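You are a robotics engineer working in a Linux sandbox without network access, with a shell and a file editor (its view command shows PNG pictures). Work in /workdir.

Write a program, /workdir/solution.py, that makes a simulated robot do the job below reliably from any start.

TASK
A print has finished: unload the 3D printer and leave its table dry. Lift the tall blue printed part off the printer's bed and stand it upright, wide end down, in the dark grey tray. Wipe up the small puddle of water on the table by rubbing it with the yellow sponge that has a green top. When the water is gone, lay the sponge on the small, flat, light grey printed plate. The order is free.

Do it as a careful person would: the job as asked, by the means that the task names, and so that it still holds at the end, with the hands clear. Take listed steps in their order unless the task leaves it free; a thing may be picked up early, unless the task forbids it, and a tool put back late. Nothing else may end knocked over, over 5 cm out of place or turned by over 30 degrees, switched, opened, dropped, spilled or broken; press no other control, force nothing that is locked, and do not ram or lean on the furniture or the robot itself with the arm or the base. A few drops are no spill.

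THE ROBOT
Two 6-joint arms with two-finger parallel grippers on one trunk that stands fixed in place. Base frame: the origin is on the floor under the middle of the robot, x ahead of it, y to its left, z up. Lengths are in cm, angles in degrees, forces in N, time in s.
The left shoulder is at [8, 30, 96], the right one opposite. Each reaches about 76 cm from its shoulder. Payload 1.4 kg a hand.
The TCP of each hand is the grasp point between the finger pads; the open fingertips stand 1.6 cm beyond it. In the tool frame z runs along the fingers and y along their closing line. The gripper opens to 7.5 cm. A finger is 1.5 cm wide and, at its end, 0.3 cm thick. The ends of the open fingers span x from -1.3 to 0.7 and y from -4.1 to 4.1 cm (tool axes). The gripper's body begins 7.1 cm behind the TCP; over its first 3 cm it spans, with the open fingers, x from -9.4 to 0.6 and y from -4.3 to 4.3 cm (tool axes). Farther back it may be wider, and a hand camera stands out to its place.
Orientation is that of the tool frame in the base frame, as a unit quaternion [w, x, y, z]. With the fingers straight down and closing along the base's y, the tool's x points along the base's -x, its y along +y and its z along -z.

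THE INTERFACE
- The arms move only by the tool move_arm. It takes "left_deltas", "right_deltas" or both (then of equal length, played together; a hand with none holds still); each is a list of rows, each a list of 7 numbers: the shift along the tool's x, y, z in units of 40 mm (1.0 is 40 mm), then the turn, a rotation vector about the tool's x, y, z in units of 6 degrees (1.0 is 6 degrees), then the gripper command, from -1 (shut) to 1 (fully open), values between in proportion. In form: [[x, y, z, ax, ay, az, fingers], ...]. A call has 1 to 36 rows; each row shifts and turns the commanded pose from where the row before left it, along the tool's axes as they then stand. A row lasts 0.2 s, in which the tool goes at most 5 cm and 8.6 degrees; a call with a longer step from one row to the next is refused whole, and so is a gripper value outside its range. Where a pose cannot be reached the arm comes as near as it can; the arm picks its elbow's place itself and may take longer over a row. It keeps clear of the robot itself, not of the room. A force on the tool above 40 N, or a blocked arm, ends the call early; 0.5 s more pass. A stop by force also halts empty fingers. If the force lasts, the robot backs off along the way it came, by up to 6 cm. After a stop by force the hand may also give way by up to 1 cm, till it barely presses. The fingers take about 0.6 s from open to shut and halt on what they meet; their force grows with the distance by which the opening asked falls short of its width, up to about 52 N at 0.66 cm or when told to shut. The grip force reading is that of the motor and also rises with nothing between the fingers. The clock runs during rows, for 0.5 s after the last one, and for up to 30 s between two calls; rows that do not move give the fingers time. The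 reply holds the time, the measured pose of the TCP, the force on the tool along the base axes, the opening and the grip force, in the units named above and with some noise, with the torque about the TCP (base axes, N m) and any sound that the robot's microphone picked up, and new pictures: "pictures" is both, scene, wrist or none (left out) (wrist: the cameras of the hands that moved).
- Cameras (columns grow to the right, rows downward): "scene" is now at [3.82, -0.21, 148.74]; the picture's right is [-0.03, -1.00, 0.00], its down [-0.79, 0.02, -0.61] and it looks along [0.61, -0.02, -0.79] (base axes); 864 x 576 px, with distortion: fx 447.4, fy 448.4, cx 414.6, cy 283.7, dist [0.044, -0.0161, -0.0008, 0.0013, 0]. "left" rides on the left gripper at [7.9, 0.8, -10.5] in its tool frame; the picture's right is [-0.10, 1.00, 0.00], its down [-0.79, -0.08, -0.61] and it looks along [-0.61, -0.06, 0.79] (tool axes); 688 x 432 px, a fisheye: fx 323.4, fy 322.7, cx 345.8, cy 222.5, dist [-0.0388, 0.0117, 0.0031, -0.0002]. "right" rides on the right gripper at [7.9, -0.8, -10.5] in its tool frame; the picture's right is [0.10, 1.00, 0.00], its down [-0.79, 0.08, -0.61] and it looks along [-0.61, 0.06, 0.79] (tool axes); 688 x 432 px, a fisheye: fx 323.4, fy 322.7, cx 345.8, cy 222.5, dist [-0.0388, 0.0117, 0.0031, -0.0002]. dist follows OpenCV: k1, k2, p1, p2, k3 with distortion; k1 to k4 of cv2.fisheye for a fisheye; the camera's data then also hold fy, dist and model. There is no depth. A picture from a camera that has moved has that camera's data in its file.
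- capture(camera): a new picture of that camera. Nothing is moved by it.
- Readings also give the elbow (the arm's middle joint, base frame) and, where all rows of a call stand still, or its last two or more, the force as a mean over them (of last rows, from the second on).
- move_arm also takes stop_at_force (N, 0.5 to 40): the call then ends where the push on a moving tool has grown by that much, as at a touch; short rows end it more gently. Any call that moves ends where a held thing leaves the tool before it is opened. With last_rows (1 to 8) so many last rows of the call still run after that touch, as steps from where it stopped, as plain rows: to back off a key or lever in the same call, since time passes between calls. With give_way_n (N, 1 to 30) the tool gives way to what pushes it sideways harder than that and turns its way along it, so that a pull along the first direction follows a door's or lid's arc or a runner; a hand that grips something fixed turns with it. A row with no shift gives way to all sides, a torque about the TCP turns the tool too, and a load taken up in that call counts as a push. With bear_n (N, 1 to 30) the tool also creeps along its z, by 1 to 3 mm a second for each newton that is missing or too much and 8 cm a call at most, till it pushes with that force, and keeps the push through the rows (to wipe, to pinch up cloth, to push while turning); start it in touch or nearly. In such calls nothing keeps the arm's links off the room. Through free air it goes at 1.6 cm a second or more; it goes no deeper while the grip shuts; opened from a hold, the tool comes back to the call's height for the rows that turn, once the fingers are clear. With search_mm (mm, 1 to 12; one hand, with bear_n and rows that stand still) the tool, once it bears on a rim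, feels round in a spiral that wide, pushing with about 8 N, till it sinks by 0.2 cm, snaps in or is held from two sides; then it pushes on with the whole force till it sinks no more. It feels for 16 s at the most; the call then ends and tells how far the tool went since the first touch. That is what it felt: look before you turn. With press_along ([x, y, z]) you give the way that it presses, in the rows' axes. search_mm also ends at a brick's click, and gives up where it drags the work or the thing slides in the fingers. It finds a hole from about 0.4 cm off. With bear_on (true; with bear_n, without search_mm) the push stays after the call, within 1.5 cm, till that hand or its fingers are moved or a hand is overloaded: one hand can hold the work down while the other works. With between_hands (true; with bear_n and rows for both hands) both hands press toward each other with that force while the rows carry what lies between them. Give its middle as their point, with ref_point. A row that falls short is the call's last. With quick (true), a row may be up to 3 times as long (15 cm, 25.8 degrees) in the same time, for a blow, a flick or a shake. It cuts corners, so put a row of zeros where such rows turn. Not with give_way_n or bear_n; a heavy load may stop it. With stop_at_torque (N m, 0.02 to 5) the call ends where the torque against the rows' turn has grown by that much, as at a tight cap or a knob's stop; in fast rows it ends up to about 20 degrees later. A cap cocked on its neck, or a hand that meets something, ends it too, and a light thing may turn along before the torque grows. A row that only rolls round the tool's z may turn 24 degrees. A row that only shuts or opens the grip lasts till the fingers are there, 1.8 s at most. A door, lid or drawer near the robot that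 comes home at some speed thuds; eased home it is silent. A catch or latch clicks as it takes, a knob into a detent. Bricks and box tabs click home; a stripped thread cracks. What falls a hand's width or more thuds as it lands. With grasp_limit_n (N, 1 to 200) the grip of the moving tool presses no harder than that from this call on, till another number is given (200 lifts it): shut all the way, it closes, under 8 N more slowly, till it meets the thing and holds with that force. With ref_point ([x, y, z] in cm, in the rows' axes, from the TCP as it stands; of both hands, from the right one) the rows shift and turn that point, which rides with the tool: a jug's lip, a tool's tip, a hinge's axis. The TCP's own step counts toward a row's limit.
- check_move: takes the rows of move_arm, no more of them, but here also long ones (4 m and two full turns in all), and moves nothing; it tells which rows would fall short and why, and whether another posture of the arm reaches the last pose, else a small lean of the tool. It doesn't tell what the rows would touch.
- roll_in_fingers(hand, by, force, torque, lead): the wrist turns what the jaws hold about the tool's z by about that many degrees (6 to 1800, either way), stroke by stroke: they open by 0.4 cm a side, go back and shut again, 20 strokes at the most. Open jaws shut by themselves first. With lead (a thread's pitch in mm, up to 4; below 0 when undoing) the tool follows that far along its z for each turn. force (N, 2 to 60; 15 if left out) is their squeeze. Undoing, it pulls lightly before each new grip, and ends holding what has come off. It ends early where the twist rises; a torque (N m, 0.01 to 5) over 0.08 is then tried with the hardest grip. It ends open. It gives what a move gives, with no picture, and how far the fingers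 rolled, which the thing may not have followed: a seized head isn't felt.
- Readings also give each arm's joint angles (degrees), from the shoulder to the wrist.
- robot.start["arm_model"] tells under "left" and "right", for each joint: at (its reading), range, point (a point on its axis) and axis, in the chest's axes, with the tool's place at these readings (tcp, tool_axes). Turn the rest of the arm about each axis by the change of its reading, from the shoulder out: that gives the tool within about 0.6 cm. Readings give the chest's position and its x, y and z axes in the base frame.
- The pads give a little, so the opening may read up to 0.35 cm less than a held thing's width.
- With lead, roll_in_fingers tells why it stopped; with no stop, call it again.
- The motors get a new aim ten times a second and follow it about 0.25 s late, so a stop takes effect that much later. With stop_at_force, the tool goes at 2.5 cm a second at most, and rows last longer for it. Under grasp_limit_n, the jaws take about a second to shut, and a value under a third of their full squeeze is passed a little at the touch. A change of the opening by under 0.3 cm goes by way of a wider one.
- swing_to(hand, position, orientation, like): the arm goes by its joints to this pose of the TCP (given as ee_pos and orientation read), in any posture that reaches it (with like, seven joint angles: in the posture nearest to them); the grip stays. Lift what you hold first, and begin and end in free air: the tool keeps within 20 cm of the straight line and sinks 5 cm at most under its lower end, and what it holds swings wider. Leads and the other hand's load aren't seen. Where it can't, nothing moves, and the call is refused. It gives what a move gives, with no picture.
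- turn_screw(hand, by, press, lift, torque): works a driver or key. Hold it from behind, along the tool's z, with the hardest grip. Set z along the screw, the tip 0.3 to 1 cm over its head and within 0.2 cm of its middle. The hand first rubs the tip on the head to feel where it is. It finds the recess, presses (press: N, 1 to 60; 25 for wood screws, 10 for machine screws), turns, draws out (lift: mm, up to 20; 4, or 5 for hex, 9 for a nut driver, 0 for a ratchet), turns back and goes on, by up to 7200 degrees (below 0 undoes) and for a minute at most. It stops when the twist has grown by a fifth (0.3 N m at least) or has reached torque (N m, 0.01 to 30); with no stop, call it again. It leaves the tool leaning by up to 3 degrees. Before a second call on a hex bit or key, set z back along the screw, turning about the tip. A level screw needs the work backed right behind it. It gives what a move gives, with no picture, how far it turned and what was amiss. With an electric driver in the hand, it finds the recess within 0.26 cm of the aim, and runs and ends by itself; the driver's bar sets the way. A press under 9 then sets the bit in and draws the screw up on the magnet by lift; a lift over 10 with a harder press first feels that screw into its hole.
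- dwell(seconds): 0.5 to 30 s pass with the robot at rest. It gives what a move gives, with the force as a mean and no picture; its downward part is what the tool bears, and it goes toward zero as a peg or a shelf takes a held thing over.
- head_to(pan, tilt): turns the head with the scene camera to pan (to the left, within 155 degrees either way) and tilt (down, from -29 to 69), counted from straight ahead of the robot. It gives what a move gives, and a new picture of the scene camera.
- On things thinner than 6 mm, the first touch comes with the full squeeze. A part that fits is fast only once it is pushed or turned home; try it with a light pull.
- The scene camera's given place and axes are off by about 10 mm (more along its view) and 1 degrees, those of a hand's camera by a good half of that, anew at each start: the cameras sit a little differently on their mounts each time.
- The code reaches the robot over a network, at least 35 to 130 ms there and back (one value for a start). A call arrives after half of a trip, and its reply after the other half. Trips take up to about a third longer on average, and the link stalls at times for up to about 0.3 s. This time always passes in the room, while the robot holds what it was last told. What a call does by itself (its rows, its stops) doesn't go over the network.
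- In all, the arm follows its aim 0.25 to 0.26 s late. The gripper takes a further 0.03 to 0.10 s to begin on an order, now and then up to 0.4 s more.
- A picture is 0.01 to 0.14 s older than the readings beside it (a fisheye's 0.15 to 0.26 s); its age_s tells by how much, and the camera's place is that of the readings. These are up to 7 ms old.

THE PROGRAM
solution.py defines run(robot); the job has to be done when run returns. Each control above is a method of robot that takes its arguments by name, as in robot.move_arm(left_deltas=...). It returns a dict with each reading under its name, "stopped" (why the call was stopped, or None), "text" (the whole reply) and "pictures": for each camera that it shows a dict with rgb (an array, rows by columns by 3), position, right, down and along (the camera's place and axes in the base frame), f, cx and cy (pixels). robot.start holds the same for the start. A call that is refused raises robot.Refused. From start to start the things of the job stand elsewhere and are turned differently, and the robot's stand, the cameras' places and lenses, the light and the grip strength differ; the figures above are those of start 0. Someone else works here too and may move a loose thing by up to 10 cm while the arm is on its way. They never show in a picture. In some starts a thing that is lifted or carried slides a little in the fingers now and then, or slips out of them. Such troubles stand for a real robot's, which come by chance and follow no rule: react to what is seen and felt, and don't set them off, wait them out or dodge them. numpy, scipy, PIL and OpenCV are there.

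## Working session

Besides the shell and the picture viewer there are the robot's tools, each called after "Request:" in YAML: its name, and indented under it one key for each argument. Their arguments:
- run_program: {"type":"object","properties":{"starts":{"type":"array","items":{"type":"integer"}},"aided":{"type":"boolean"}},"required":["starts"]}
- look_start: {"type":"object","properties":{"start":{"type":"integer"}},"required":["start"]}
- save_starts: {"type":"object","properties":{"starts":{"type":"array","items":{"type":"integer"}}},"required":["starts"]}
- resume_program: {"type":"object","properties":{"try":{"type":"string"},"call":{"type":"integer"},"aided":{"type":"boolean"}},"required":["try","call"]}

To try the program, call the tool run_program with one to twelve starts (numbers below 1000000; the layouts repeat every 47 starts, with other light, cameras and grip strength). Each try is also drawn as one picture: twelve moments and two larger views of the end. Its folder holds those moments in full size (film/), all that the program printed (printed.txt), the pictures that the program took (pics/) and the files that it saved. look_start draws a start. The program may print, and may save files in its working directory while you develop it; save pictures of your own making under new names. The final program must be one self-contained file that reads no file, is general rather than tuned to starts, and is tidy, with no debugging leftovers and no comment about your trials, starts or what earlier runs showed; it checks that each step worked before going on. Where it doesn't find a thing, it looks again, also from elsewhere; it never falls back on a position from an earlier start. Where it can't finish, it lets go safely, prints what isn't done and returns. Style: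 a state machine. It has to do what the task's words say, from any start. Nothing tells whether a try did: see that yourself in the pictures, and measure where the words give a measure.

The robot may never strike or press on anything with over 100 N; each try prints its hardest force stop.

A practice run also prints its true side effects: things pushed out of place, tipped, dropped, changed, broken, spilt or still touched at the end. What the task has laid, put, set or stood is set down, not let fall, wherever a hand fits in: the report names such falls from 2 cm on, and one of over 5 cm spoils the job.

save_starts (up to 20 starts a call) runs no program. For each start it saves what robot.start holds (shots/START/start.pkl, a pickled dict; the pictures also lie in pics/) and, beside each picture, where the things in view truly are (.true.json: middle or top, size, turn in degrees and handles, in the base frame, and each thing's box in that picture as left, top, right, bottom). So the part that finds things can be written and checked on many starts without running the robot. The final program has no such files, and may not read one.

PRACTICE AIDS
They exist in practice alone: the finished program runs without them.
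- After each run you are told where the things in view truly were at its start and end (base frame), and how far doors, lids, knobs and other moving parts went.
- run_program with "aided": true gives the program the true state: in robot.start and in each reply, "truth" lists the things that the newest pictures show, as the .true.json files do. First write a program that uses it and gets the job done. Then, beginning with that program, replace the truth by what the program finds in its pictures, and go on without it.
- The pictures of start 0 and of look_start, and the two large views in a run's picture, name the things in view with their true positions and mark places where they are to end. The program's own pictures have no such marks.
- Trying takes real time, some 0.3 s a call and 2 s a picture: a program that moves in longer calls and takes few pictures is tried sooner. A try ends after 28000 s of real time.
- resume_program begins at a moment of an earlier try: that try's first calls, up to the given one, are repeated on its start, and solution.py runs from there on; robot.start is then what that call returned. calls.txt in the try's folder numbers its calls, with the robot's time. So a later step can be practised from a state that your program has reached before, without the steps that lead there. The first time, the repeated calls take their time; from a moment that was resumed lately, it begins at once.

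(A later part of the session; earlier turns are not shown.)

```bash
cd /workdir/dev; cat p3_job.py
```

```text
# ---------------------------------------------------------------- choosing poses

def choose(candidates, merit):
    return max(candidates, key=merit)


def lean_of(up):
    """The tool's lean at which this direction in tool axes points up."""
    return float(np.degrees(np.arctan2(-up[0], -up[2])))


def hand_pose(held, at, heading, lean):
    """The tool's pose that brings the middle of a held thing's underside to a point."""
    axes = tool_axes(heading, lean)
    return Pose(at - axes @ held.at, axes)


def placing(arm, held, at, heading, lean):
    """The same pose as the arm reads it, with the errors that were found at the grip."""
    return hand_pose(held, at + arm.height_error * UP, heading, lean - arm.lean_error)


def rests_on(thing, support, shape, margin):
    offset = np.abs(support.local(thing.at)[:2])
    return bool(np.all(offset < np.array(shape.size[:2]) / 2 - margin)) and thing.tilt < 20


def plan_part_grip(arm, part):
    """The steepest grip on the stem that the arm can reach and lift: a steep hand keeps its camera high."""
    point = part.place([0, 0, PART_GRIP_HEIGHT])
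    heading = arm.heading_to(point)
    grips = [Pose(point - short * towards(heading), tool_axes(heading, lean))
             for lean in range(72, 107) for short in (0.0, 0.3, 0.6, 0.9)]

    def merit(grip):
        leeway, lean = arm.leeway(grip), lean_of(grip.axes[2])
        lifted = np.clip(arm.leeway(grip.shifted(4.5 * UP)), 0.0, 0.6)
        return (3 * min(leeway, 0.4) + min(leeway, 0.6) + 0.7 * lifted - 0.03 * lean - 0.05 * max(lean - 100, 0)
                - 0.4 * flat_distance(grip.at, point) ** 2)

    return choose(grips, merit)


def plan_lift(arm, rise):
    """A higher pose within reach, from which the part's foot swings out rather than back."""
    ahead = towards(arm.heading)

    def lifted(back, pitch):
        return Pose(arm.pose.at + rise * UP - back * ahead, turn(np.cross(ahead, UP) * pitch) @ arm.pose.axes)

    return lifted(*choose(product(np.arange(0, 2.1, 0.3), (0, 2, 4)),
                          lambda c: min(arm.leeway(lifted(*c)), 0.6) - 0.1 * c[0] - 0.02 * c[1]))


def plan_set_down(arm, held, things):
    """A pose that stands the part in the tray while the low hand camera clears the rim and the table.

    The hand comes from the left of the head's line of sight, so that the head sees the part's foot.
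    """
    tray = things[TRAY]
    edges = np.vstack([pose.place(shape.edges()) for shape, pose in things.items() if shape is not PART])

    def setting(along, twist, tip):
        spot = tray.place([along, 0, TRAY_FLOOR + PART.size[0] / 2 * np.sin(np.radians(tip))])
        heading = arm.heading_to(spot) + twist
        return spot - CREEP * towards(heading), heading, lean_of(held.axes[:, 2]) - tip

    def merit(choice):
        along, twist, tip = choice
        camera = hand_pose(held, *setting(*choice)).place(HAND_CAMERA)
        gap = min(np.linalg.norm(edges - camera, axis=1).min(), camera[2] - TABLE_Z) - HAND_CAMERA_RADIUS
        leeway = arm.leeway(placing(arm, held, *setting(*choice)).shifted(HOVER * UP))
        nearer = (tray.axes[0, 0] * along) <= 0
        return (min(gap, 2.0) + 2 * min(leeway, 1.0) - 0.04 * tip - 0.003 * abs(twist + 10) - 0.02 * max(twist, 0)
                - (0.07 if nearer else 0.3) * abs(along))

    choices = product((0, -1.5, 1.5, -3, 3), range(-30, 11, 10), range(0, 16, 3))
    return placing(arm, held, *setting(*choose(choices, merit)))


def plan_sponge_grip(arm, sponge, goals):
    """A grip across the sponge, leaning as far as it takes to reach the places where it has to go."""

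    def gripping(lean, flip, roll):
        point = sponge.place([0, 0, SPONGE_GRIP_HEIGHT + 0.03 * abs(roll)])
        return Pose(point, turn(roll * sponge.axes[:, 0]) @ tool_axes(sponge.yaw + flip, lean))

    def merit(choice):
        lean, _, roll = choice
        grip = gripping(*choice)
        poses = [grip, grip.shifted(-7 * grip.axes[:, 2])]
        poses += [Pose(at_height(goal, TABLE_Z + 9), tool_axes(arm.heading_to(goal), lean)) for goal in goals]
        return min(*map(arm.leeway, poses), 1.5) - 0.04 * abs(lean - 32) - 0.06 * abs(roll)

    return gripping(*choose(product(range(24, 47, 2), (0, 180), range(-15, 16, 3)), merit))


def plan_tip(arm, sponge):
    """A pose beside the upper half of the green side of a sponge on its edge, and the push from there."""
    push = -sponge.axes[:, 2]
    beside = sponge.place(SPONGE.middle) + 2.8 * UP - 4.5 * push
    poses = [Pose(beside, tool_axes(bearing(push) + side, lean)) for side in (-90, 90) for lean in (10, 20, 30, 40)]
    return choose(poses, lambda p: min(arm.leeway(p), arm.leeway(p.shifted(7.5 * push)), 2.0)), 7.5 * push


def plan_wipe(arm, held, table, water, part):
    """The hand's path: down on the dry table beside the water, across it, then to and fro."""
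    middle, lean = water.mean(axis=0), lean_of(held.axes[:, 2])
    footprint = SPONGE.edges(1.5) * [1, 1, 0]

    def room(at, heading):
        return min(table.at(table.room, Pose.upright(at, heading).place(footprint)).min(),
                   arm.freedom(hand_pose(held, at, heading, lean), part))

    def beside(heading, side):
        way = towards(heading + side)
        return middle + way * (((water - middle) @ way).max() + (footprint @ towards(side)).max() + 1.0)

    def merit(choice):
        twist, side = choice
        heading = arm.heading_to(middle) + twist
        rooms = [room(at, heading) for at in np.linspace(beside(heading, side), middle, 3)]
        return min(*rooms, 2.5) - 0.01 * abs(twist) + 0.3 * abs(np.sin(np.radians(side)))

    twist, side = choose(product((0, -15, 15, -30, 30), range(0, 360, 45)), merit)
    heading = arm.heading_to(middle) + twist
    strokes = [-5.0 * towards(side)] + [np.array([x, y, 0]) for x in (0, -2.2, 2.2, 0) for y in (-4.8, 4.8)]
    path = [beside(heading, side)]
    for stroke in strokes:
        ends = [middle + share * turn(UP * heading) @ stroke for share in (1.0, 0.8, 0.6, 0.4)]
        path.append(next((end for end in ends if room(end, heading) > 0.3), middle))
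    return [placing(arm, held, at, heading, lean) for at in path]


def plan_lay(arm, held, plate, part):
    """A pose that lays the sponge on the plate, as nearly along it as the arm allows."""
    spot = plate.place([0, 0, PLATE.size[2]])

    def laying(skew):
        heading = plate.yaw + skew
        return hand_pose(held, spot - CREEP * towards(heading), heading, lean_of(held.axes[:, 2]))

    def merit(skew):
        pose = laying(skew)
        return min(arm.freedom(pose, part), arm.leeway(pose.shifted(HOVER * UP)), 1.2) - 0.02 * abs(wrap(skew, 180))

    return laying(choose(range(-180, 180, 6), merit))


def plan_lookouts(arm, goal, part):
    """Poses near a goal from which the hand camera sees past the sponge, the freest first."""
    side = goal.axes[:, 1]
    back = np.cross(UP, side)
    poses = [goal.shifted(way) for way in (HOVER * UP + 3 * back + 9 * side, HOVER * UP + 3 * back - 9 * side,
                                           11 * UP + 5 * back)]
    return sorted((p for p in poses if arm.freedom(p, part) > 0.3), key=lambda p: -arm.freedom(p, part))


def plan_put_down(arm, held, table, part):
    """A pose that sets a held thing on the table where there is room for it and for the hand camera."""
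    lean = lean_of(held.axes[:, 2])

    def putting(spot):
        return placing(arm, held, spot, arm.heading_to(spot), min(lean, max(lean - 12, 85)))

    def merit(spot):
        pose = putting(spot)
        room = table.at(table.room, [spot, pose.place(HAND_CAMERA)])
        return min(room[0] - 4, room[1], arm.freedom(pose, part), 5.0) - 0.03 * flat_distance(spot, arm.pose.at)

    return putting(choose(grid((38, 62, -44, 44), TABLE_Z, 4).reshape(-1, 3), merit))


# ---------------------------------------------------------------- the job

class State(Enum):
    PREPARE = auto()
    SURVEY = auto()
    GRASP_PART = auto()
    LIFT_PART = auto()
    SET_PART = auto()
    TIP_SPONGE = auto()
    GRASP_SPONGE = auto()
    CHECK_WATER = auto()
    WIPE = auto()
    LAY_SPONGE = auto()
    RECOVER = auto()
    PUT_DOWN = auto()
    FINISHED = auto()


class Job:
    """Each state has a method of its name, which returns the next state or raises StepFailed."""

    def __init__(self, robot):
        self.robot = robot
        self.left, self.right = self.arms = Arm(robot, "left"), Arm(robot, "right")
        self.head = Head(robot, self.arms)
        self.visits = Counter()
        self.things = {}        # shape -> pose, as last seen
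        self.obstacle = None    # the tall part's last known pose, which the right arm keeps clear of
        self.held = None        # the pose in tool axes of what is being carried
        self.view = None        # the last picture of the whole table, and its map
        self.table = None
        self.puddle = None      # where the water was first seen
        self.water = None       # the points that were wet at the last look
        self.undone = ["nothing has been done"]

    def run(self):
        state = State.PREPARE
        while state is not State.FINISHED:
            self.visits[state] += 1
            try:
                state = getattr(self, state.name.lower())()
            except (StepFailed, self.robot.Refused) as trouble:
                print(f"{state.name} failed: {trouble}")
                state = State.RECOVER if self.visits[State.RECOVER] < SETBACKS + 2 * ATTEMPTS else State.FINISHED
        print("Not done: " + "; ".join(self.undone) + "." if self.undone else "The job is done.")

    def may_try(self, state):
        return self.visits[state] < ATTEMPTS and self.visits[State.RECOVER] < SETBACKS

    # -------- seeing

    def look_round(self, wanted):
        """Finds the things and the water; turns the head to look again while something wanted is missing."""
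        plate, self.things = self.things.get(PLATE), {}
        for angles in HEAD_ANGLES:
            view = self.head.look(angles)
            self.head.hide_arms(view)
            found = self.find_things(view, plate)
            table = TableMap(view, found)
            self.things = {**found, **self.things}
            self.obstacle = self.things.get(PART, self.obstacle)
            if angles == HEAD_ANGLES[0] or self.puddle is None:
                self.view, self.table = view, table
                self.water = table.water(PUDDLE_AREA) if self.puddle is None else table.water(DROP_AREA, self.puddle)
            if self.puddle is None and self.water is not None:
                self.puddle = self.water.mean(axis=0)
            if self.puddle is not None and all(shape in self.things for shape in wanted):
                return

    def find_things(self, view, last_plate):
        """A plate that the sponge covers keeps the place where it was last seen."""
        part = find_part(view)
        sponge = None if self.right.holding else find_sponge(view)
        for shape, pose in ((PART, part), (SPONGE, sponge)):
            if pose:
                view.hide(view.silhouette(shape.pieces, pose), 2)
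        tray, plate = find_flat(view, TRAY), find_flat(view, PLATE)
        if sponge and not plate and last_plate and flat_distance(sponge.at, last_plate.at) < 8:
            plate = last_plate
        if sponge and plate and flat_distance(sponge.at, plate.at) < 5:
            middle = sponge.place(SPONGE.middle)
            sponge = sponge.shifted(view.on_level(view.project(middle), middle[2] + PLATE.size[2]) - middle)
        return {shape: pose for shape, pose in zip((PART, SPONGE, TRAY, PLATE), (part, sponge, tray, plate)) if pose}

    def feel_and_see(self, arm, shape):
        """Checks that the thing is still in the hand, and measures how it lies there."""
        if not arm.holding:
            raise StepFailed(f"the {shape.name} is not in the hand")
        view = arm.look()
        slack = (1.5, 0.2, 0.4, 2, 4, 2) if shape is PART else (1.0, 0.3, 1.0, 0, 0, 0)
        pose = best_fit(view, shape, shape.colour(view), [arm.pose @ self.held], slack, 24, arm.pose)
        if pose:
            self.held = arm.pose.inverse() @ pose
        return view

    # -------- states

    def prepare(self):
        for arm in self.arms:
            arm.calibrate()
        return State.SURVEY

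    def survey(self):
        """With the hands out of the way, sees what is left to do."""
        for arm in self.arms:
            arm.go_aside(21, 56, 60, 20)
        self.look_round((PART, TRAY, SPONGE, PLATE))
        part, tray, sponge, plate = (self.things.get(shape) for shape in (PART, TRAY, SPONGE, PLATE))
        standing = part and tray and not on_bed(part) and rests_on(part, tray, TRAY, 2.5)
        laid = sponge and plate and rests_on(sponge, plate, PLATE, 1.5)
        checks = {"the blue part does not stand in the tray": standing,
                  "the water was not found": self.puddle is not None,
                  "the table is still wet": self.water is None,
                  "the sponge does not lie on the plate": laid}
        self.undone = [fault for fault, good in checks.items() if not good]
        if not standing and part and tray and self.may_try(State.GRASP_PART):
            return State.GRASP_PART
        to_wipe = self.water is not None and self.may_try(State.WIPE)
        if sponge and (to_wipe or (plate and not laid)):
            step = State.TIP_SPONGE if sponge.tilt > 45 else State.GRASP_SPONGE
            if self.may_try(step):
                return step
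        return State.FINISHED

    def grasp_part(self):
        """Closes in on the stem by stages, measuring it anew at each."""
        arm, part = self.left, self.things[PART]
        arm.go_aside(34, 33, 0, 40)
        distances, seen = [17.0, 8.0, 0.0], None
        for _ in range(8):
            grip = plan_part_grip(arm, part)
            heading = arm.heading_to(grip.at)
            stage = grip.shifted(-distances[0] * towards(heading))
            if distances[0] > 10:
                arm.reach(Pose(stage.at, tool_axes(heading, min(lean_of(grip.axes[2]), 88))), FAST, 1.5)
            else:
                arm.reach(stage, SLOW, 0.4)
            view, expected = arm.look(), part
            measured = measure_part(view, expected)
            if measured:
                seen, part = measured, levelled(measured, arm.pose)
            elif distances[0] > 0 or agreement(view, PART, PART.colour(view), expected)[0] < 0.3:
                raise StepFailed("the hand camera does not see the blue part")
            if np.linalg.norm(part.at - expected.at) < 0.7 + distances[0] / 4:
                distances.pop(0)
            if not distances:
                break
        else:
            raise StepFailed("the hand did not get round the blue part")
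        arm.shut(PART_GRIP_FORCE)
        self.held = arm.pose.inverse() @ Pose(part.at + PART_GRIP_HEIGHT * (UP - seen.axes[:, 2]), seen.axes)
        arm.height_error = part.at[2] - self.things[PART].at[2]
        arm.lean_error = lean_of(arm.pose.axes[2]) - lean_of(self.held.axes[:, 2])
        return State.LIFT_PART

    def lift_part(self):
        """Lifts the part clear of the bed's clips before drawing it out of the printer."""
        arm = self.left
        if not 2.3 < arm.width < 3.8:
            arm.open()
            raise StepFailed("the fingers did not close on the stem")
        start = arm.pose @ self.held
        for rise in (5.0, 1.5, 1.5):
            arm.move(arm.pose.shifted(rise / 3 * UP), plan_lift(arm, rise), speed=SLOW)
            self.feel_and_see(arm, PART)
            if (arm.pose @ self.held).at[2] > start.at[2] + 2.8:
                if on_bed(start):
                    back = -towards(arm.heading)
                    arm.shift(5 * back + 2 * UP, 9 * back, speed=6.0)
                return State.SET_PART
        raise StepFailed("the blue part did not come up")

    def set_part(self):
        """Carries the part low till it hangs over the tray as that lies now, and lowers it till it stands."""
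        arm = self.left
        for _ in range(5):
            self.feel_and_see(arm, PART)
            self.see_tray()
            goal = plan_set_down(arm, self.held, self.things)
            above = goal.shifted(HOVER * UP)
            if np.linalg.norm(above.at - arm.pose.at) < 3.5:
                break
            if arm.pose.at[2] > above.at[2] + 3:
                arm.shift(UP * (above.at[2] + 1 - arm.pose.at[2]))
            arm.reach(above, tolerance=1.0)
        else:
            raise StepFailed("the part did not get over the tray")
        if arm.touch_down(goal) > 1.6:
            arm.shift(HOVER * UP)
            raise StepFailed("the part came to rest above the tray's floor")
        self.obstacle = Pose.upright(at_height((arm.pose @ self.held).at, TABLE_Z + TRAY_FLOOR))
        arm.let_go()
        arm.withdraw()
        return State.SURVEY

    def see_tray(self):
        """Finds the tray relative to the foot of the part in the hand."""
        for angles in HEAD_ANGLES:
            view = self.head.look(angles)
            part = (self.left.pose @ self.held).shifted(-self.left.height_error * UP)
            foot = find_foot(view, part)
            if foot:
                self.head.learn(FOOT, view, foot, part)
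            self.head.hide_arms(view)
            view.hide(view.silhouette(PART.pieces, part), 3)
            tray = find_flat(view, TRAY, self.things[TRAY])
            if tray:
                self.things[TRAY] = tray
                return
            self.left.shift(8 * towards(self.left.heading + 135))
        raise StepFailed("the tray is not in sight")

    def tip_sponge(self):
        """Pushes a sponge that stands on its edge over, so that it lies with the green side up."""
        arm = self.right
        start, push = plan_tip(arm, self.things[SPONGE])
        arm.move(arm.stand_off(start, 7 * UP))
        arm.open(0.5)
        arm.reach(start, SLOW, 0.6)
        arm.shift(push, speed=SLOW)
        arm.shift(6 * UP)
        arm.open()
        return State.SURVEY

    def grasp_sponge(self):
        """Lines the fingers up over the sponge before they sink: one that brushes it would tip it up."""
        arm, sponge = self.right, self.things[SPONGE]
        goals = [self.things[PLATE].at] if PLATE in self.things else []
        if self.water is not None:
            goals.append(self.puddle + 2 * towards(arm.heading_to(self.puddle)))
        grip, distance = plan_sponge_grip(arm, sponge, goals), 12.0
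        for _ in range(9):
            arm.reach(arm.stand_off(grip, -distance * grip.axes[:, 2]),
                      *((FAST, 1.5) if distance > 10 else (SLOW, 0.3)))
            sponge = measure_flat(arm.look(), SPONGE, sponge, arm.pose)
            if not sponge:
                raise StepFailed("the hand camera does not see the sponge")
            grip = plan_sponge_grip(arm, sponge, goals)
            miss = np.abs(grip.local(arm.pose.at)[:2])
            if distance < 10 and miss[0] < 1.2 and miss[1] < 0.25 and arm.error(Pose(arm.pose.at, grip.axes)) < 1:
                break
            distance = 5.0 if miss.max() < 4 else 12.0
        else:
            raise StepFailed("the hand did not get over the sponge")
        first_seen = self.things[SPONGE]
        if flat_distance(sponge.at, first_seen.at) < 3.5:
            self.head.learn(SPONGE, self.view, first_seen, Pose(at_height(sponge.at, first_seen.at[2]), sponge.axes))
        arm.reach(grip, SLOW, 0.3)
        held = arm.pose.inverse() @ sponge
        self.held = Pose(held.at * [1, 0, 1], tool_axes(0, lean_of(held.axes[:, 2])).T)
        arm.height_error = sponge.at[2] - first_seen.at[2]
        arm.shut(SPONGE_GRIP_FORCE)
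        if arm.width < SPONGE_HOLD_WIDTH and self.may_try(State.GRASP_SPONGE):
            arm.open()
            raise StepFailed("the fingers have no good hold of the sponge")
        arm.shift(-6 * arm.pose.axes[:, 2])
        self.feel_and_see(arm, SPONGE)
        return State.CHECK_WATER

    def check_water(self):
        arm = self.right
        arm.go_aside(32, 40, 15, lean_of(self.held.axes[:, 2]))
        self.feel_and_see(arm, SPONGE)
        self.look_round((PLATE,))
        if arm.width < SPONGE_HOLD_WIDTH and self.may_try(State.PUT_DOWN):
            return State.PUT_DOWN
        if self.water is not None and self.may_try(State.WIPE):
            return State.WIPE
        return State.LAY_SPONGE

    def wipe(self):
        arm = self.right
        path = plan_wipe(arm, self.held, self.table, self.water, self.obstacle)
        arm.move(arm.stand_off(path[0].shifted(HOVER * UP), 3 * UP))
        arm.touch_down(path[0])
        arm.shift(*np.diff([pose.at for pose in path], axis=0), speed=6.0)
        arm.shift(HOVER * UP)
        return State.CHECK_WATER

    def lay_sponge(self):
        """Measures the plate with the hand camera, past the sponge, and lowers the sponge on to it."""
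        arm, plate, part = self.right, self.things.get(PLATE), self.obstacle
        if not plate:
            raise StepFailed("the plate is not in sight")
        seen = None
        for lookout in plan_lookouts(arm, plan_lay(arm, self.held, plate, part), part):
            arm.reach(lookout, FAST, 1.5)
            view = self.feel_and_see(arm, SPONGE)
            view.hide(view.silhouette(SPONGE.pieces, arm.pose @ self.held), 12)
            seen = measure_flat(view, PLATE, plate.shifted(arm.height_error * UP), arm.pose)
            if seen:
                break
        if not seen and self.visits[State.LAY_SPONGE] == 1:
            raise StepFailed("the hand camera does not see the plate")
        goal = plan_lay(arm, self.held, seen or plate.shifted(arm.height_error * UP), part)
        arm.move(goal.shifted(HOVER * UP), speed=STEADY)
        arm.touch_down(goal)
        arm.shift(SINK_STEP * UP, speed=SLOW)
        arm.let_go()
        arm.withdraw()
        return State.SURVEY

    def recover(self):
        """Takes up the work again with what is still in a hand; clears an empty hand away."""
        for arm, last_step, first_step in ((self.left, State.SET_PART, State.SET_PART),
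                                           (self.right, State.LAY_SPONGE, State.CHECK_WATER)):
            if arm.holding and self.may_try(last_step):
                return first_step
            if arm.holding and self.visits[State.PUT_DOWN] < ATTEMPTS:
                return State.PUT_DOWN
        for arm in self.arms:
            if arm.pose.at[0] > 26:
                arm.open()
                arm.withdraw()
        return State.SURVEY

    def put_down(self):
        """Sets the thing in the hand on a free spot of the table, to grip it anew or to give up on it."""
        arm = self.left if self.left.holding else self.right
        goal = plan_put_down(arm, self.held, self.table, self.obstacle if arm is self.right else None)
        arm.rise_to(goal.at[2] + HOVER)
        arm.move(goal.shifted(HOVER * UP), speed=STEADY)
        arm.touch_down(goal)
        arm.let_go()
        arm.withdraw()
        return State.SURVEY


def run(robot):
    Job(robot).run()
```

```bash
cd /workdir/dev; cat harness.py; cat lg.py; cat t12.py; cat t13.py; cat ed.py; cat t7.py; ls ../runs
```

```text
# ======== development harness (not part of the final program)
import pickle as _pickle, time as _time, traceback as _tb, contextlib as _cl
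np.set_printoptions(precision=2, suppress=True, linewidth=200)
_LOG = []
_STATE = ['']
_TRUTH = {}
_NAMES = {"blue part": 'blue printed part', "foot of the blue part": 'blue printed part', "tray": 'finished parts tray', "sponge": 'sponge', "plate": 'grey printed plate'}


class _Proxy:
    def __init__(s, robot):
        s._r = robot; s.start = robot.start; s.Refused = robot.Refused; s.n = 0
        _LOG.append(('start', robot.start))

    def __getattr__(s, name):
        f = getattr(s._r, name)

        def call(**kw):
            r = f(**kw); s.n += 1
            for t in r.get('truth') or []:
                o = _TRUTH.get(t['name'])
                mine = {'blue printed part': ('LIFT_PART', 'SET_PART', 'RAISE_PART'), 'sponge': ('GRASP_SPONGE', 'CHECK_WATER', 'WIPE', 'LAY_SPONGE')}.get(t['name'], ())
                if o and t['name'] in _NAMES.values() and 'centre' in t and np.linalg.norm(np.subtract(t['centre'], o['centre'])) > 1.5 and not (o['st'] in mine and (t['name'] != 'sponge' or o['st'] != 'GRASP_SPONGE' or o['centre'][2] > 94 or t['centre'][2] > 94)) and not (_STATE[0] in mine and t['centre'][2] > 94):
                    print(f"MOVED {t['name']} {o['centre']} -> {t['centre']} yaw {o.get('yaw')} -> {t.get('yaw')} at #{s.n}")
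                _TRUTH[t['name']] = {**t, 'st': _STATE[0]}
            q = dict(r); q['pictures'] = {c: {**p, 'rgb': cv2.imencode('.png', np.ascontiguousarray(p['rgb']))[1]} for c, p in (r.get('pictures') or {}).items()}
            q['kw'] = kw; q['call'] = name
            _LOG.append((_STATE[0], q))
            side = 'left' if 'left_deltas' in kw else 'right' if 'right_deltas' in kw else None
            if side:
                w, x, y, z = r[side + '_orientation']; R = Rotation.from_quat([x, y, z, w]).as_matrix()
                d = np.array(kw[side + '_deltas'])
                print(f"  #{s.n} t={r['time']} {side[0]} n={len(d)} d={np.linalg.norm(d[:, :3].sum(0)) * 4:.1f} at={np.array(r[side + '_ee_pos'])} hd={bearing(R[:, 1]) - 90:.0f} lean={lean_of(R[2]):.1f} w={r[side + '_width']} F={r[side + '_wrist_force']} {'PIC' if q['pictures'] else ''} {r['stopped'] or ''}" + (' | ' + ' '.join(l for l in r['text'].split('\n') if 'sound' in l.lower() or 'heard' in l.lower()) if 'sound' in r['text'].lower() or 'heard' in r['text'].lower() else ''))
            else:
                print(f"  #{s.n} t={r.get('time')} {name} {kw}")
            return r
        return call


def _wrap():
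    g = globals()
    bf = g['best_fit']

    def best_fit_logged(view, shape, colour, guesses, *a, **k):
        p = bf(view, shape, colour, guesses, *a, **k)
        t = _TRUTH.get(_NAMES[shape.name])
        tt = f" truth {t['centre']} {t.get('yaw', '')} {t.get('tilt', '')}" if t else ''
        if p is None: print(f"    fit {shape.name} {'hand' if view.fisheye else 'head'}: NONE of {len(guesses)}{tt}")
        else:
            sc = agreement(view, shape, colour, p)
            print(f"    fit {shape.name} {'hand' if view.fisheye else 'head'}: mid {p.place([0, 0, shape.size[2] / 2])} yaw {p.yaw:.0f} tilt {rotvec(swing(UP, p.axes[:, 2]))[:2].round(1)} agr {sc[0]:.2f}/{sc[1]:.2f}{tt}")
        _LOG[-1][1].setdefault('fits', []).append((shape.name, view.fisheye, None if p is None else (p.at, p.axes), (view.pose.at, view.pose.axes), np.packbits(view.clear), [(q.at, q.axes) for q in guesses]))
        return p
    g['best_fit'] = best_fit_logged
    td = Arm.touch_down

    def td_logged(self, z):
        print('    touch_down to', z.at)
        d = td(self, z); print(f'    touch {d:.2f} above expected, height_error {self.height_error:.2f}'); return d
    Arm.touch_down = td_logged
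    for st in State:
        if hasattr(Job, st.name.lower()):
            def mk(f, n):
                def h(self):
                    _STATE[0] = n; print('==', n)
                    out = f(self)
                    if n == 'PREPARE': print('    corr', [a.pose.axes.T @ a.look().given.axes @ a.camera_correction.at for a in self.arms] if 0 else [a.camera_correction.at for a in self.arms])
                    if n in ('SURVEY', 'CHECK_WATER'): print('    water', None if self.water is None else (self.water.mean(0), len(self.water) * CELL ** 2), self.undone if n == 'SURVEY' else '', 'headcorr', self.head.correction.at, rotvec(self.head.correction.axes))
                    if self.held is not None and n not in ('SURVEY', 'RECOVER'): print(f'    held at {self.held.at} lean {lean_of(self.held.axes[:, 2]):.1f}')
                    return out
                return h
            setattr(Job, st.name.lower(), mk(getattr(Job, st.name.lower()), st.name))


_wrap()
_run = run


def run(robot):
    try:
        with open('trace.txt', 'w') as f, _cl.redirect_stdout(f):
            _run(_Proxy(robot))
    except Exception:
        _tb.print_exc(); print(_tb.format_exc())
    finally:
        _pickle.dump(_LOG, open('log.pkl', 'wb'))
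        if _TRUTH:
            for a, b in (('blue printed part', 'finished parts tray'), ('sponge', 'grey printed plate')):
                if a in _TRUTH and b in _TRUTH:
                    print(a[:6], Pose.upright(_TRUTH[b]['centre'], _TRUTH[b]['yaw']).local(_TRUTH[a]['centre']).round(1), _TRUTH[a].get('tilt', ''), end='; ')
        lines = open('trace.txt').read().split('\n')
        print(' '.join(l[3:] if l.startswith('==') else '\n' + l + '\n' for l in lines if l and not l.startswith(' ')).replace('PREPARE SURVEY GRASP_PART LIFT_PART SET_PART SURVEY', 'part-ok').replace('GRASP_SPONGE CHECK_WATER WIPE CHECK_WATER LAY_SPONGE SURVEY', 'sponge-ok'))
import sys,pickle,glob,cv2,numpy as np
from sol import *
from ov import overlay,sheet
np.set_printoptions(precision=2,suppress=True,linewidth=200)
SH={s.name:s for s in(PART,TRAY,SPONGE,PLATE,FOOT)}
def load(run):
    L=pickle.load(open(sorted(glob.glob(f'/workdir/runs/{run}*'))[0]+'/log.pkl','rb'))
    for tag,r in L[1:]:
        for p in r['pictures'].values(): p['rgb']=cv2.imdecode(p['rgb'],-1)
    return L
def toolof(r,side):
    w,x,y,z=r[side+'_orientation'];return Pose(np.array(r[side+'_ee_pos']),Rotation.from_quat([x,y,z,w]).as_matrix())
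def viewof(r,f=None):
    cam=list(r['pictures'])[0];v=View(r['pictures'][cam])
    if f is None and r.get('fits'): f=r['fits'][0]
    if f is not None:
        v.pose=Pose(*f[3]);v.clear=np.unpackbits(f[4])[:v.clear.size].reshape(v.clear.shape)
    return v
def full(r,sc=.6,label=''):
    v=viewof(r,r['fits'][-1] if r.get('fits') else None)
    im=(255*(np.clip(v.rgb,0,255)/255)**.8*(0.65+.35*v.clear[...,None])).astype('uint8').copy()
    for f in r.get('fits',[]):
        if f[2] is not None:
            p=Pose(*f[2]);v.pose=Pose(*f[3])
            for pts,_ in v.outline(SH[f[0]].pieces,p,.3):
                for q in v.project(p.place(pts)): cv2.circle(im,(int(round(q[0])),int(round(q[1]))),1,(255,0,0),-1)
    im=cv2.resize(im,(int(864*sc),int(560*sc)),interpolation=cv2.INTER_AREA);cv2.putText(im,label,(4,16),0,.5,(255,255,0));return im
if __name__=='__main__':
    ims=[]
    for arg in sys.argv[2:]:
        run,ks=arg.split(':');L=load(run)
        ks=[int(k) for k in ks.split(',')] if ks[0].isdigit() else [k for k,(t,r) in enumerate(L) if t==ks and r['pictures']]
        ims+=[full(L[k][1],float(sys.argv[1]),f'{run} #{k} {L[k][0]}') for k in ks]
    sheet(ims,max(1,int(1.85/float(sys.argv[1]))))
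from lg import *
L=load(sys.argv[1]);a,b=map(int,sys.argv[2:4])
class R: pass
r0=R();r0.start=L[0][1];A=Arm(r0,'left');cmd=A.pose
for k,(t,r) in enumerate(L[1:],1):
    if 'left_deltas' not in r['kw']: continue
    for row in r['kw']['left_deltas']: cmd=cmd@Pose.step(np.r_[np.array(row[:3])*4,np.array(row[3:6])*6])
    p=toolof(r,'left')
    if r['stopped']: cmd=p
    T=[x for x in r.get('truth') or [] if x['name'].startswith('blue')]
    if a<=k<=b: print(k,'cmd',cmd.at,f'{lean_of(cmd.axes[2]):.1f} lw {A.leeway(cmd):.2f} | meas',p.at,f'{lean_of(p.axes[2]):.1f} lw {A.leeway(p):.2f}',np.array(r['left_joint angles'])[[1,3,4]],[(x['centre'],x['tilt']) for x in T],' '.join(l for l in r['text'].split('\n') if 'short' in l or 'reach' in l)[:90])
from lg import *
for run in sys.argv[1:]:
    L=load(run);print(run);n=0
    for k,(t,r) in enumerate(L[1:],1):
        if t not in('LIFT_PART','SET_PART') and not(t=='GRASP_PART' and r['left_width']<4): continue
        p=toolof(r,'left');T=[x for x in r.get('truth') or [] if x['name'].startswith('blue')]
        n+=1
        if n>9: break
        if T: print('  ',k,r['time'],r['call'][:4],len(r['kw'].get('left_deltas',[])),p.at,f'{lean_of(p.axes[2]):.1f}','true-read',np.array(T[0]['centre'])-p.at,T[0]['tilt'],np.array(r['left_joint angles'])[[1,3,4]],r['left_wrist_force'])
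L=load('011_start4');print(L[53][1]['text'][-700:])
V,R,J='/workdir/dev/p1_vision.py','/workdir/dev/p2_robot.py','/workdir/dev/p3_job.py'
def sub(path,old,new):
    s=open(path).read();assert s.count(old)==1,(path,old,s.count(old));open(path,'w').write(s.replace(old,new))
def between(path,a,b,new):
    s=open(path).read();i=s.index(a);j=s.index(b,i);open(path,'w').write(s[:i]+new+s[j:])
from sol import *
from kin import Kin,start,truth
from t1 import ids,tyaw
import time,sys
np.set_printoptions(precision=2,suppress=True,linewidth=200)
class R: pass
r=R();r.start=start(0)
L,A=Arm(r,'left'),Arm(r,'right')
for i in ids:
    T=truth(i);g=lambda n,z:Pose.upright(at_height(T[n]['centre'],z),tyaw(T[n]) if n!='blue printed part' else 0)
    th={PART:g('blue printed part',98.9),TRAY:g('finished parts tray',90),SPONGE:g('sponge',90),PLATE:g('grey printed plate',90)}
    t0=time.time()
    grip=plan_part_grip(L,th[PART]);held=grip.inverse()@th[PART]
    L.pose=grip;lf=plan_lift(L,5)
    sd=plan_set_down(L,held,th);pp=sd@held;cam=sd.place(HAND_CAMERA)
    edges=np.vstack([pose.place(shape.edges()) for shape,pose in th.items() if shape is not PART]);gap=min(np.linalg.norm(edges-cam,axis=1).min(),cam[2]-90)-1.9
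    W=at_height(th[PART].at+[-23,-45.5,0],90)
    sg=plan_sponge_grip(A,th[SPONGE],[th[PLATE].at,W+2*towards(A.heading_to(W))]);hs=sg.inverse()@th[SPONGE]
    ln=lean_of(hs.axes[:,2]);hs=Pose(hs.at*[1,0,1],tool_axes(0,ln).T)
    ly=plan_lay(A,hs,th[PLATE],pp);hd=lambda p:bearing(p.axes[:,1])-90
    lo=plan_lookouts(A,ly,pp)
    print(f"{i:2d} lean {lean_of(grip.axes[2]):.0f} sh {flat_distance(grip.at,th[PART].at):.1f} lw {L.leeway(grip):.1f} lift {flat_distance(lf.at,grip.at):.1f}/{lean_of(lf.axes[2])-lean_of(grip.axes[2]):.0f} | set {th[TRAY].local(pp.at)[:2].round(1)} tw {wrap(hd(sd)-L.heading_to(pp.at)):3.0f} tip {pp.tilt:2.0f} gap {gap:.1f} lw {L.leeway(sd):.1f} | sp lean {ln:.0f} roll {np.degrees(np.arcsin(sg.axes[2,1])):3.0f} rel {wrap(hd(sg)-A.heading_to(sg.at)):3.0f} lw {A.leeway(sg):.1f} {A.leeway(sg.shifted(-12*sg.axes[:,2])):.1f} | lay skew {wrap(hd(ly)-th[PLATE].yaw,180):3.0f} lw {A.leeway(ly):.1f} look {[round(float(A.freedom(p,pp)),1) for p in lo]} {time.time()-t0:.1f}s")
004_start1
005_start18
006_start0
007_start0
007_start1
008_start2
008_start3
008_start4
008_start5
008_start6
008_start7
008_start8
008_start9
009_start10
009_start12
009_start13
009_start14
009_start3
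009_start4
009_start8
009_start9
010_start15
010_start16
010_start17
010_start19
010_start20
010_start21
010_start22
010_start23
010_start24
010_start25
010_start26
010_start4
011_start15
011_start16
011_start20
011_start25
011_start27
011_start28
011_start29
011_start30
011_start4
011_start9
012_start4
013_start4
```

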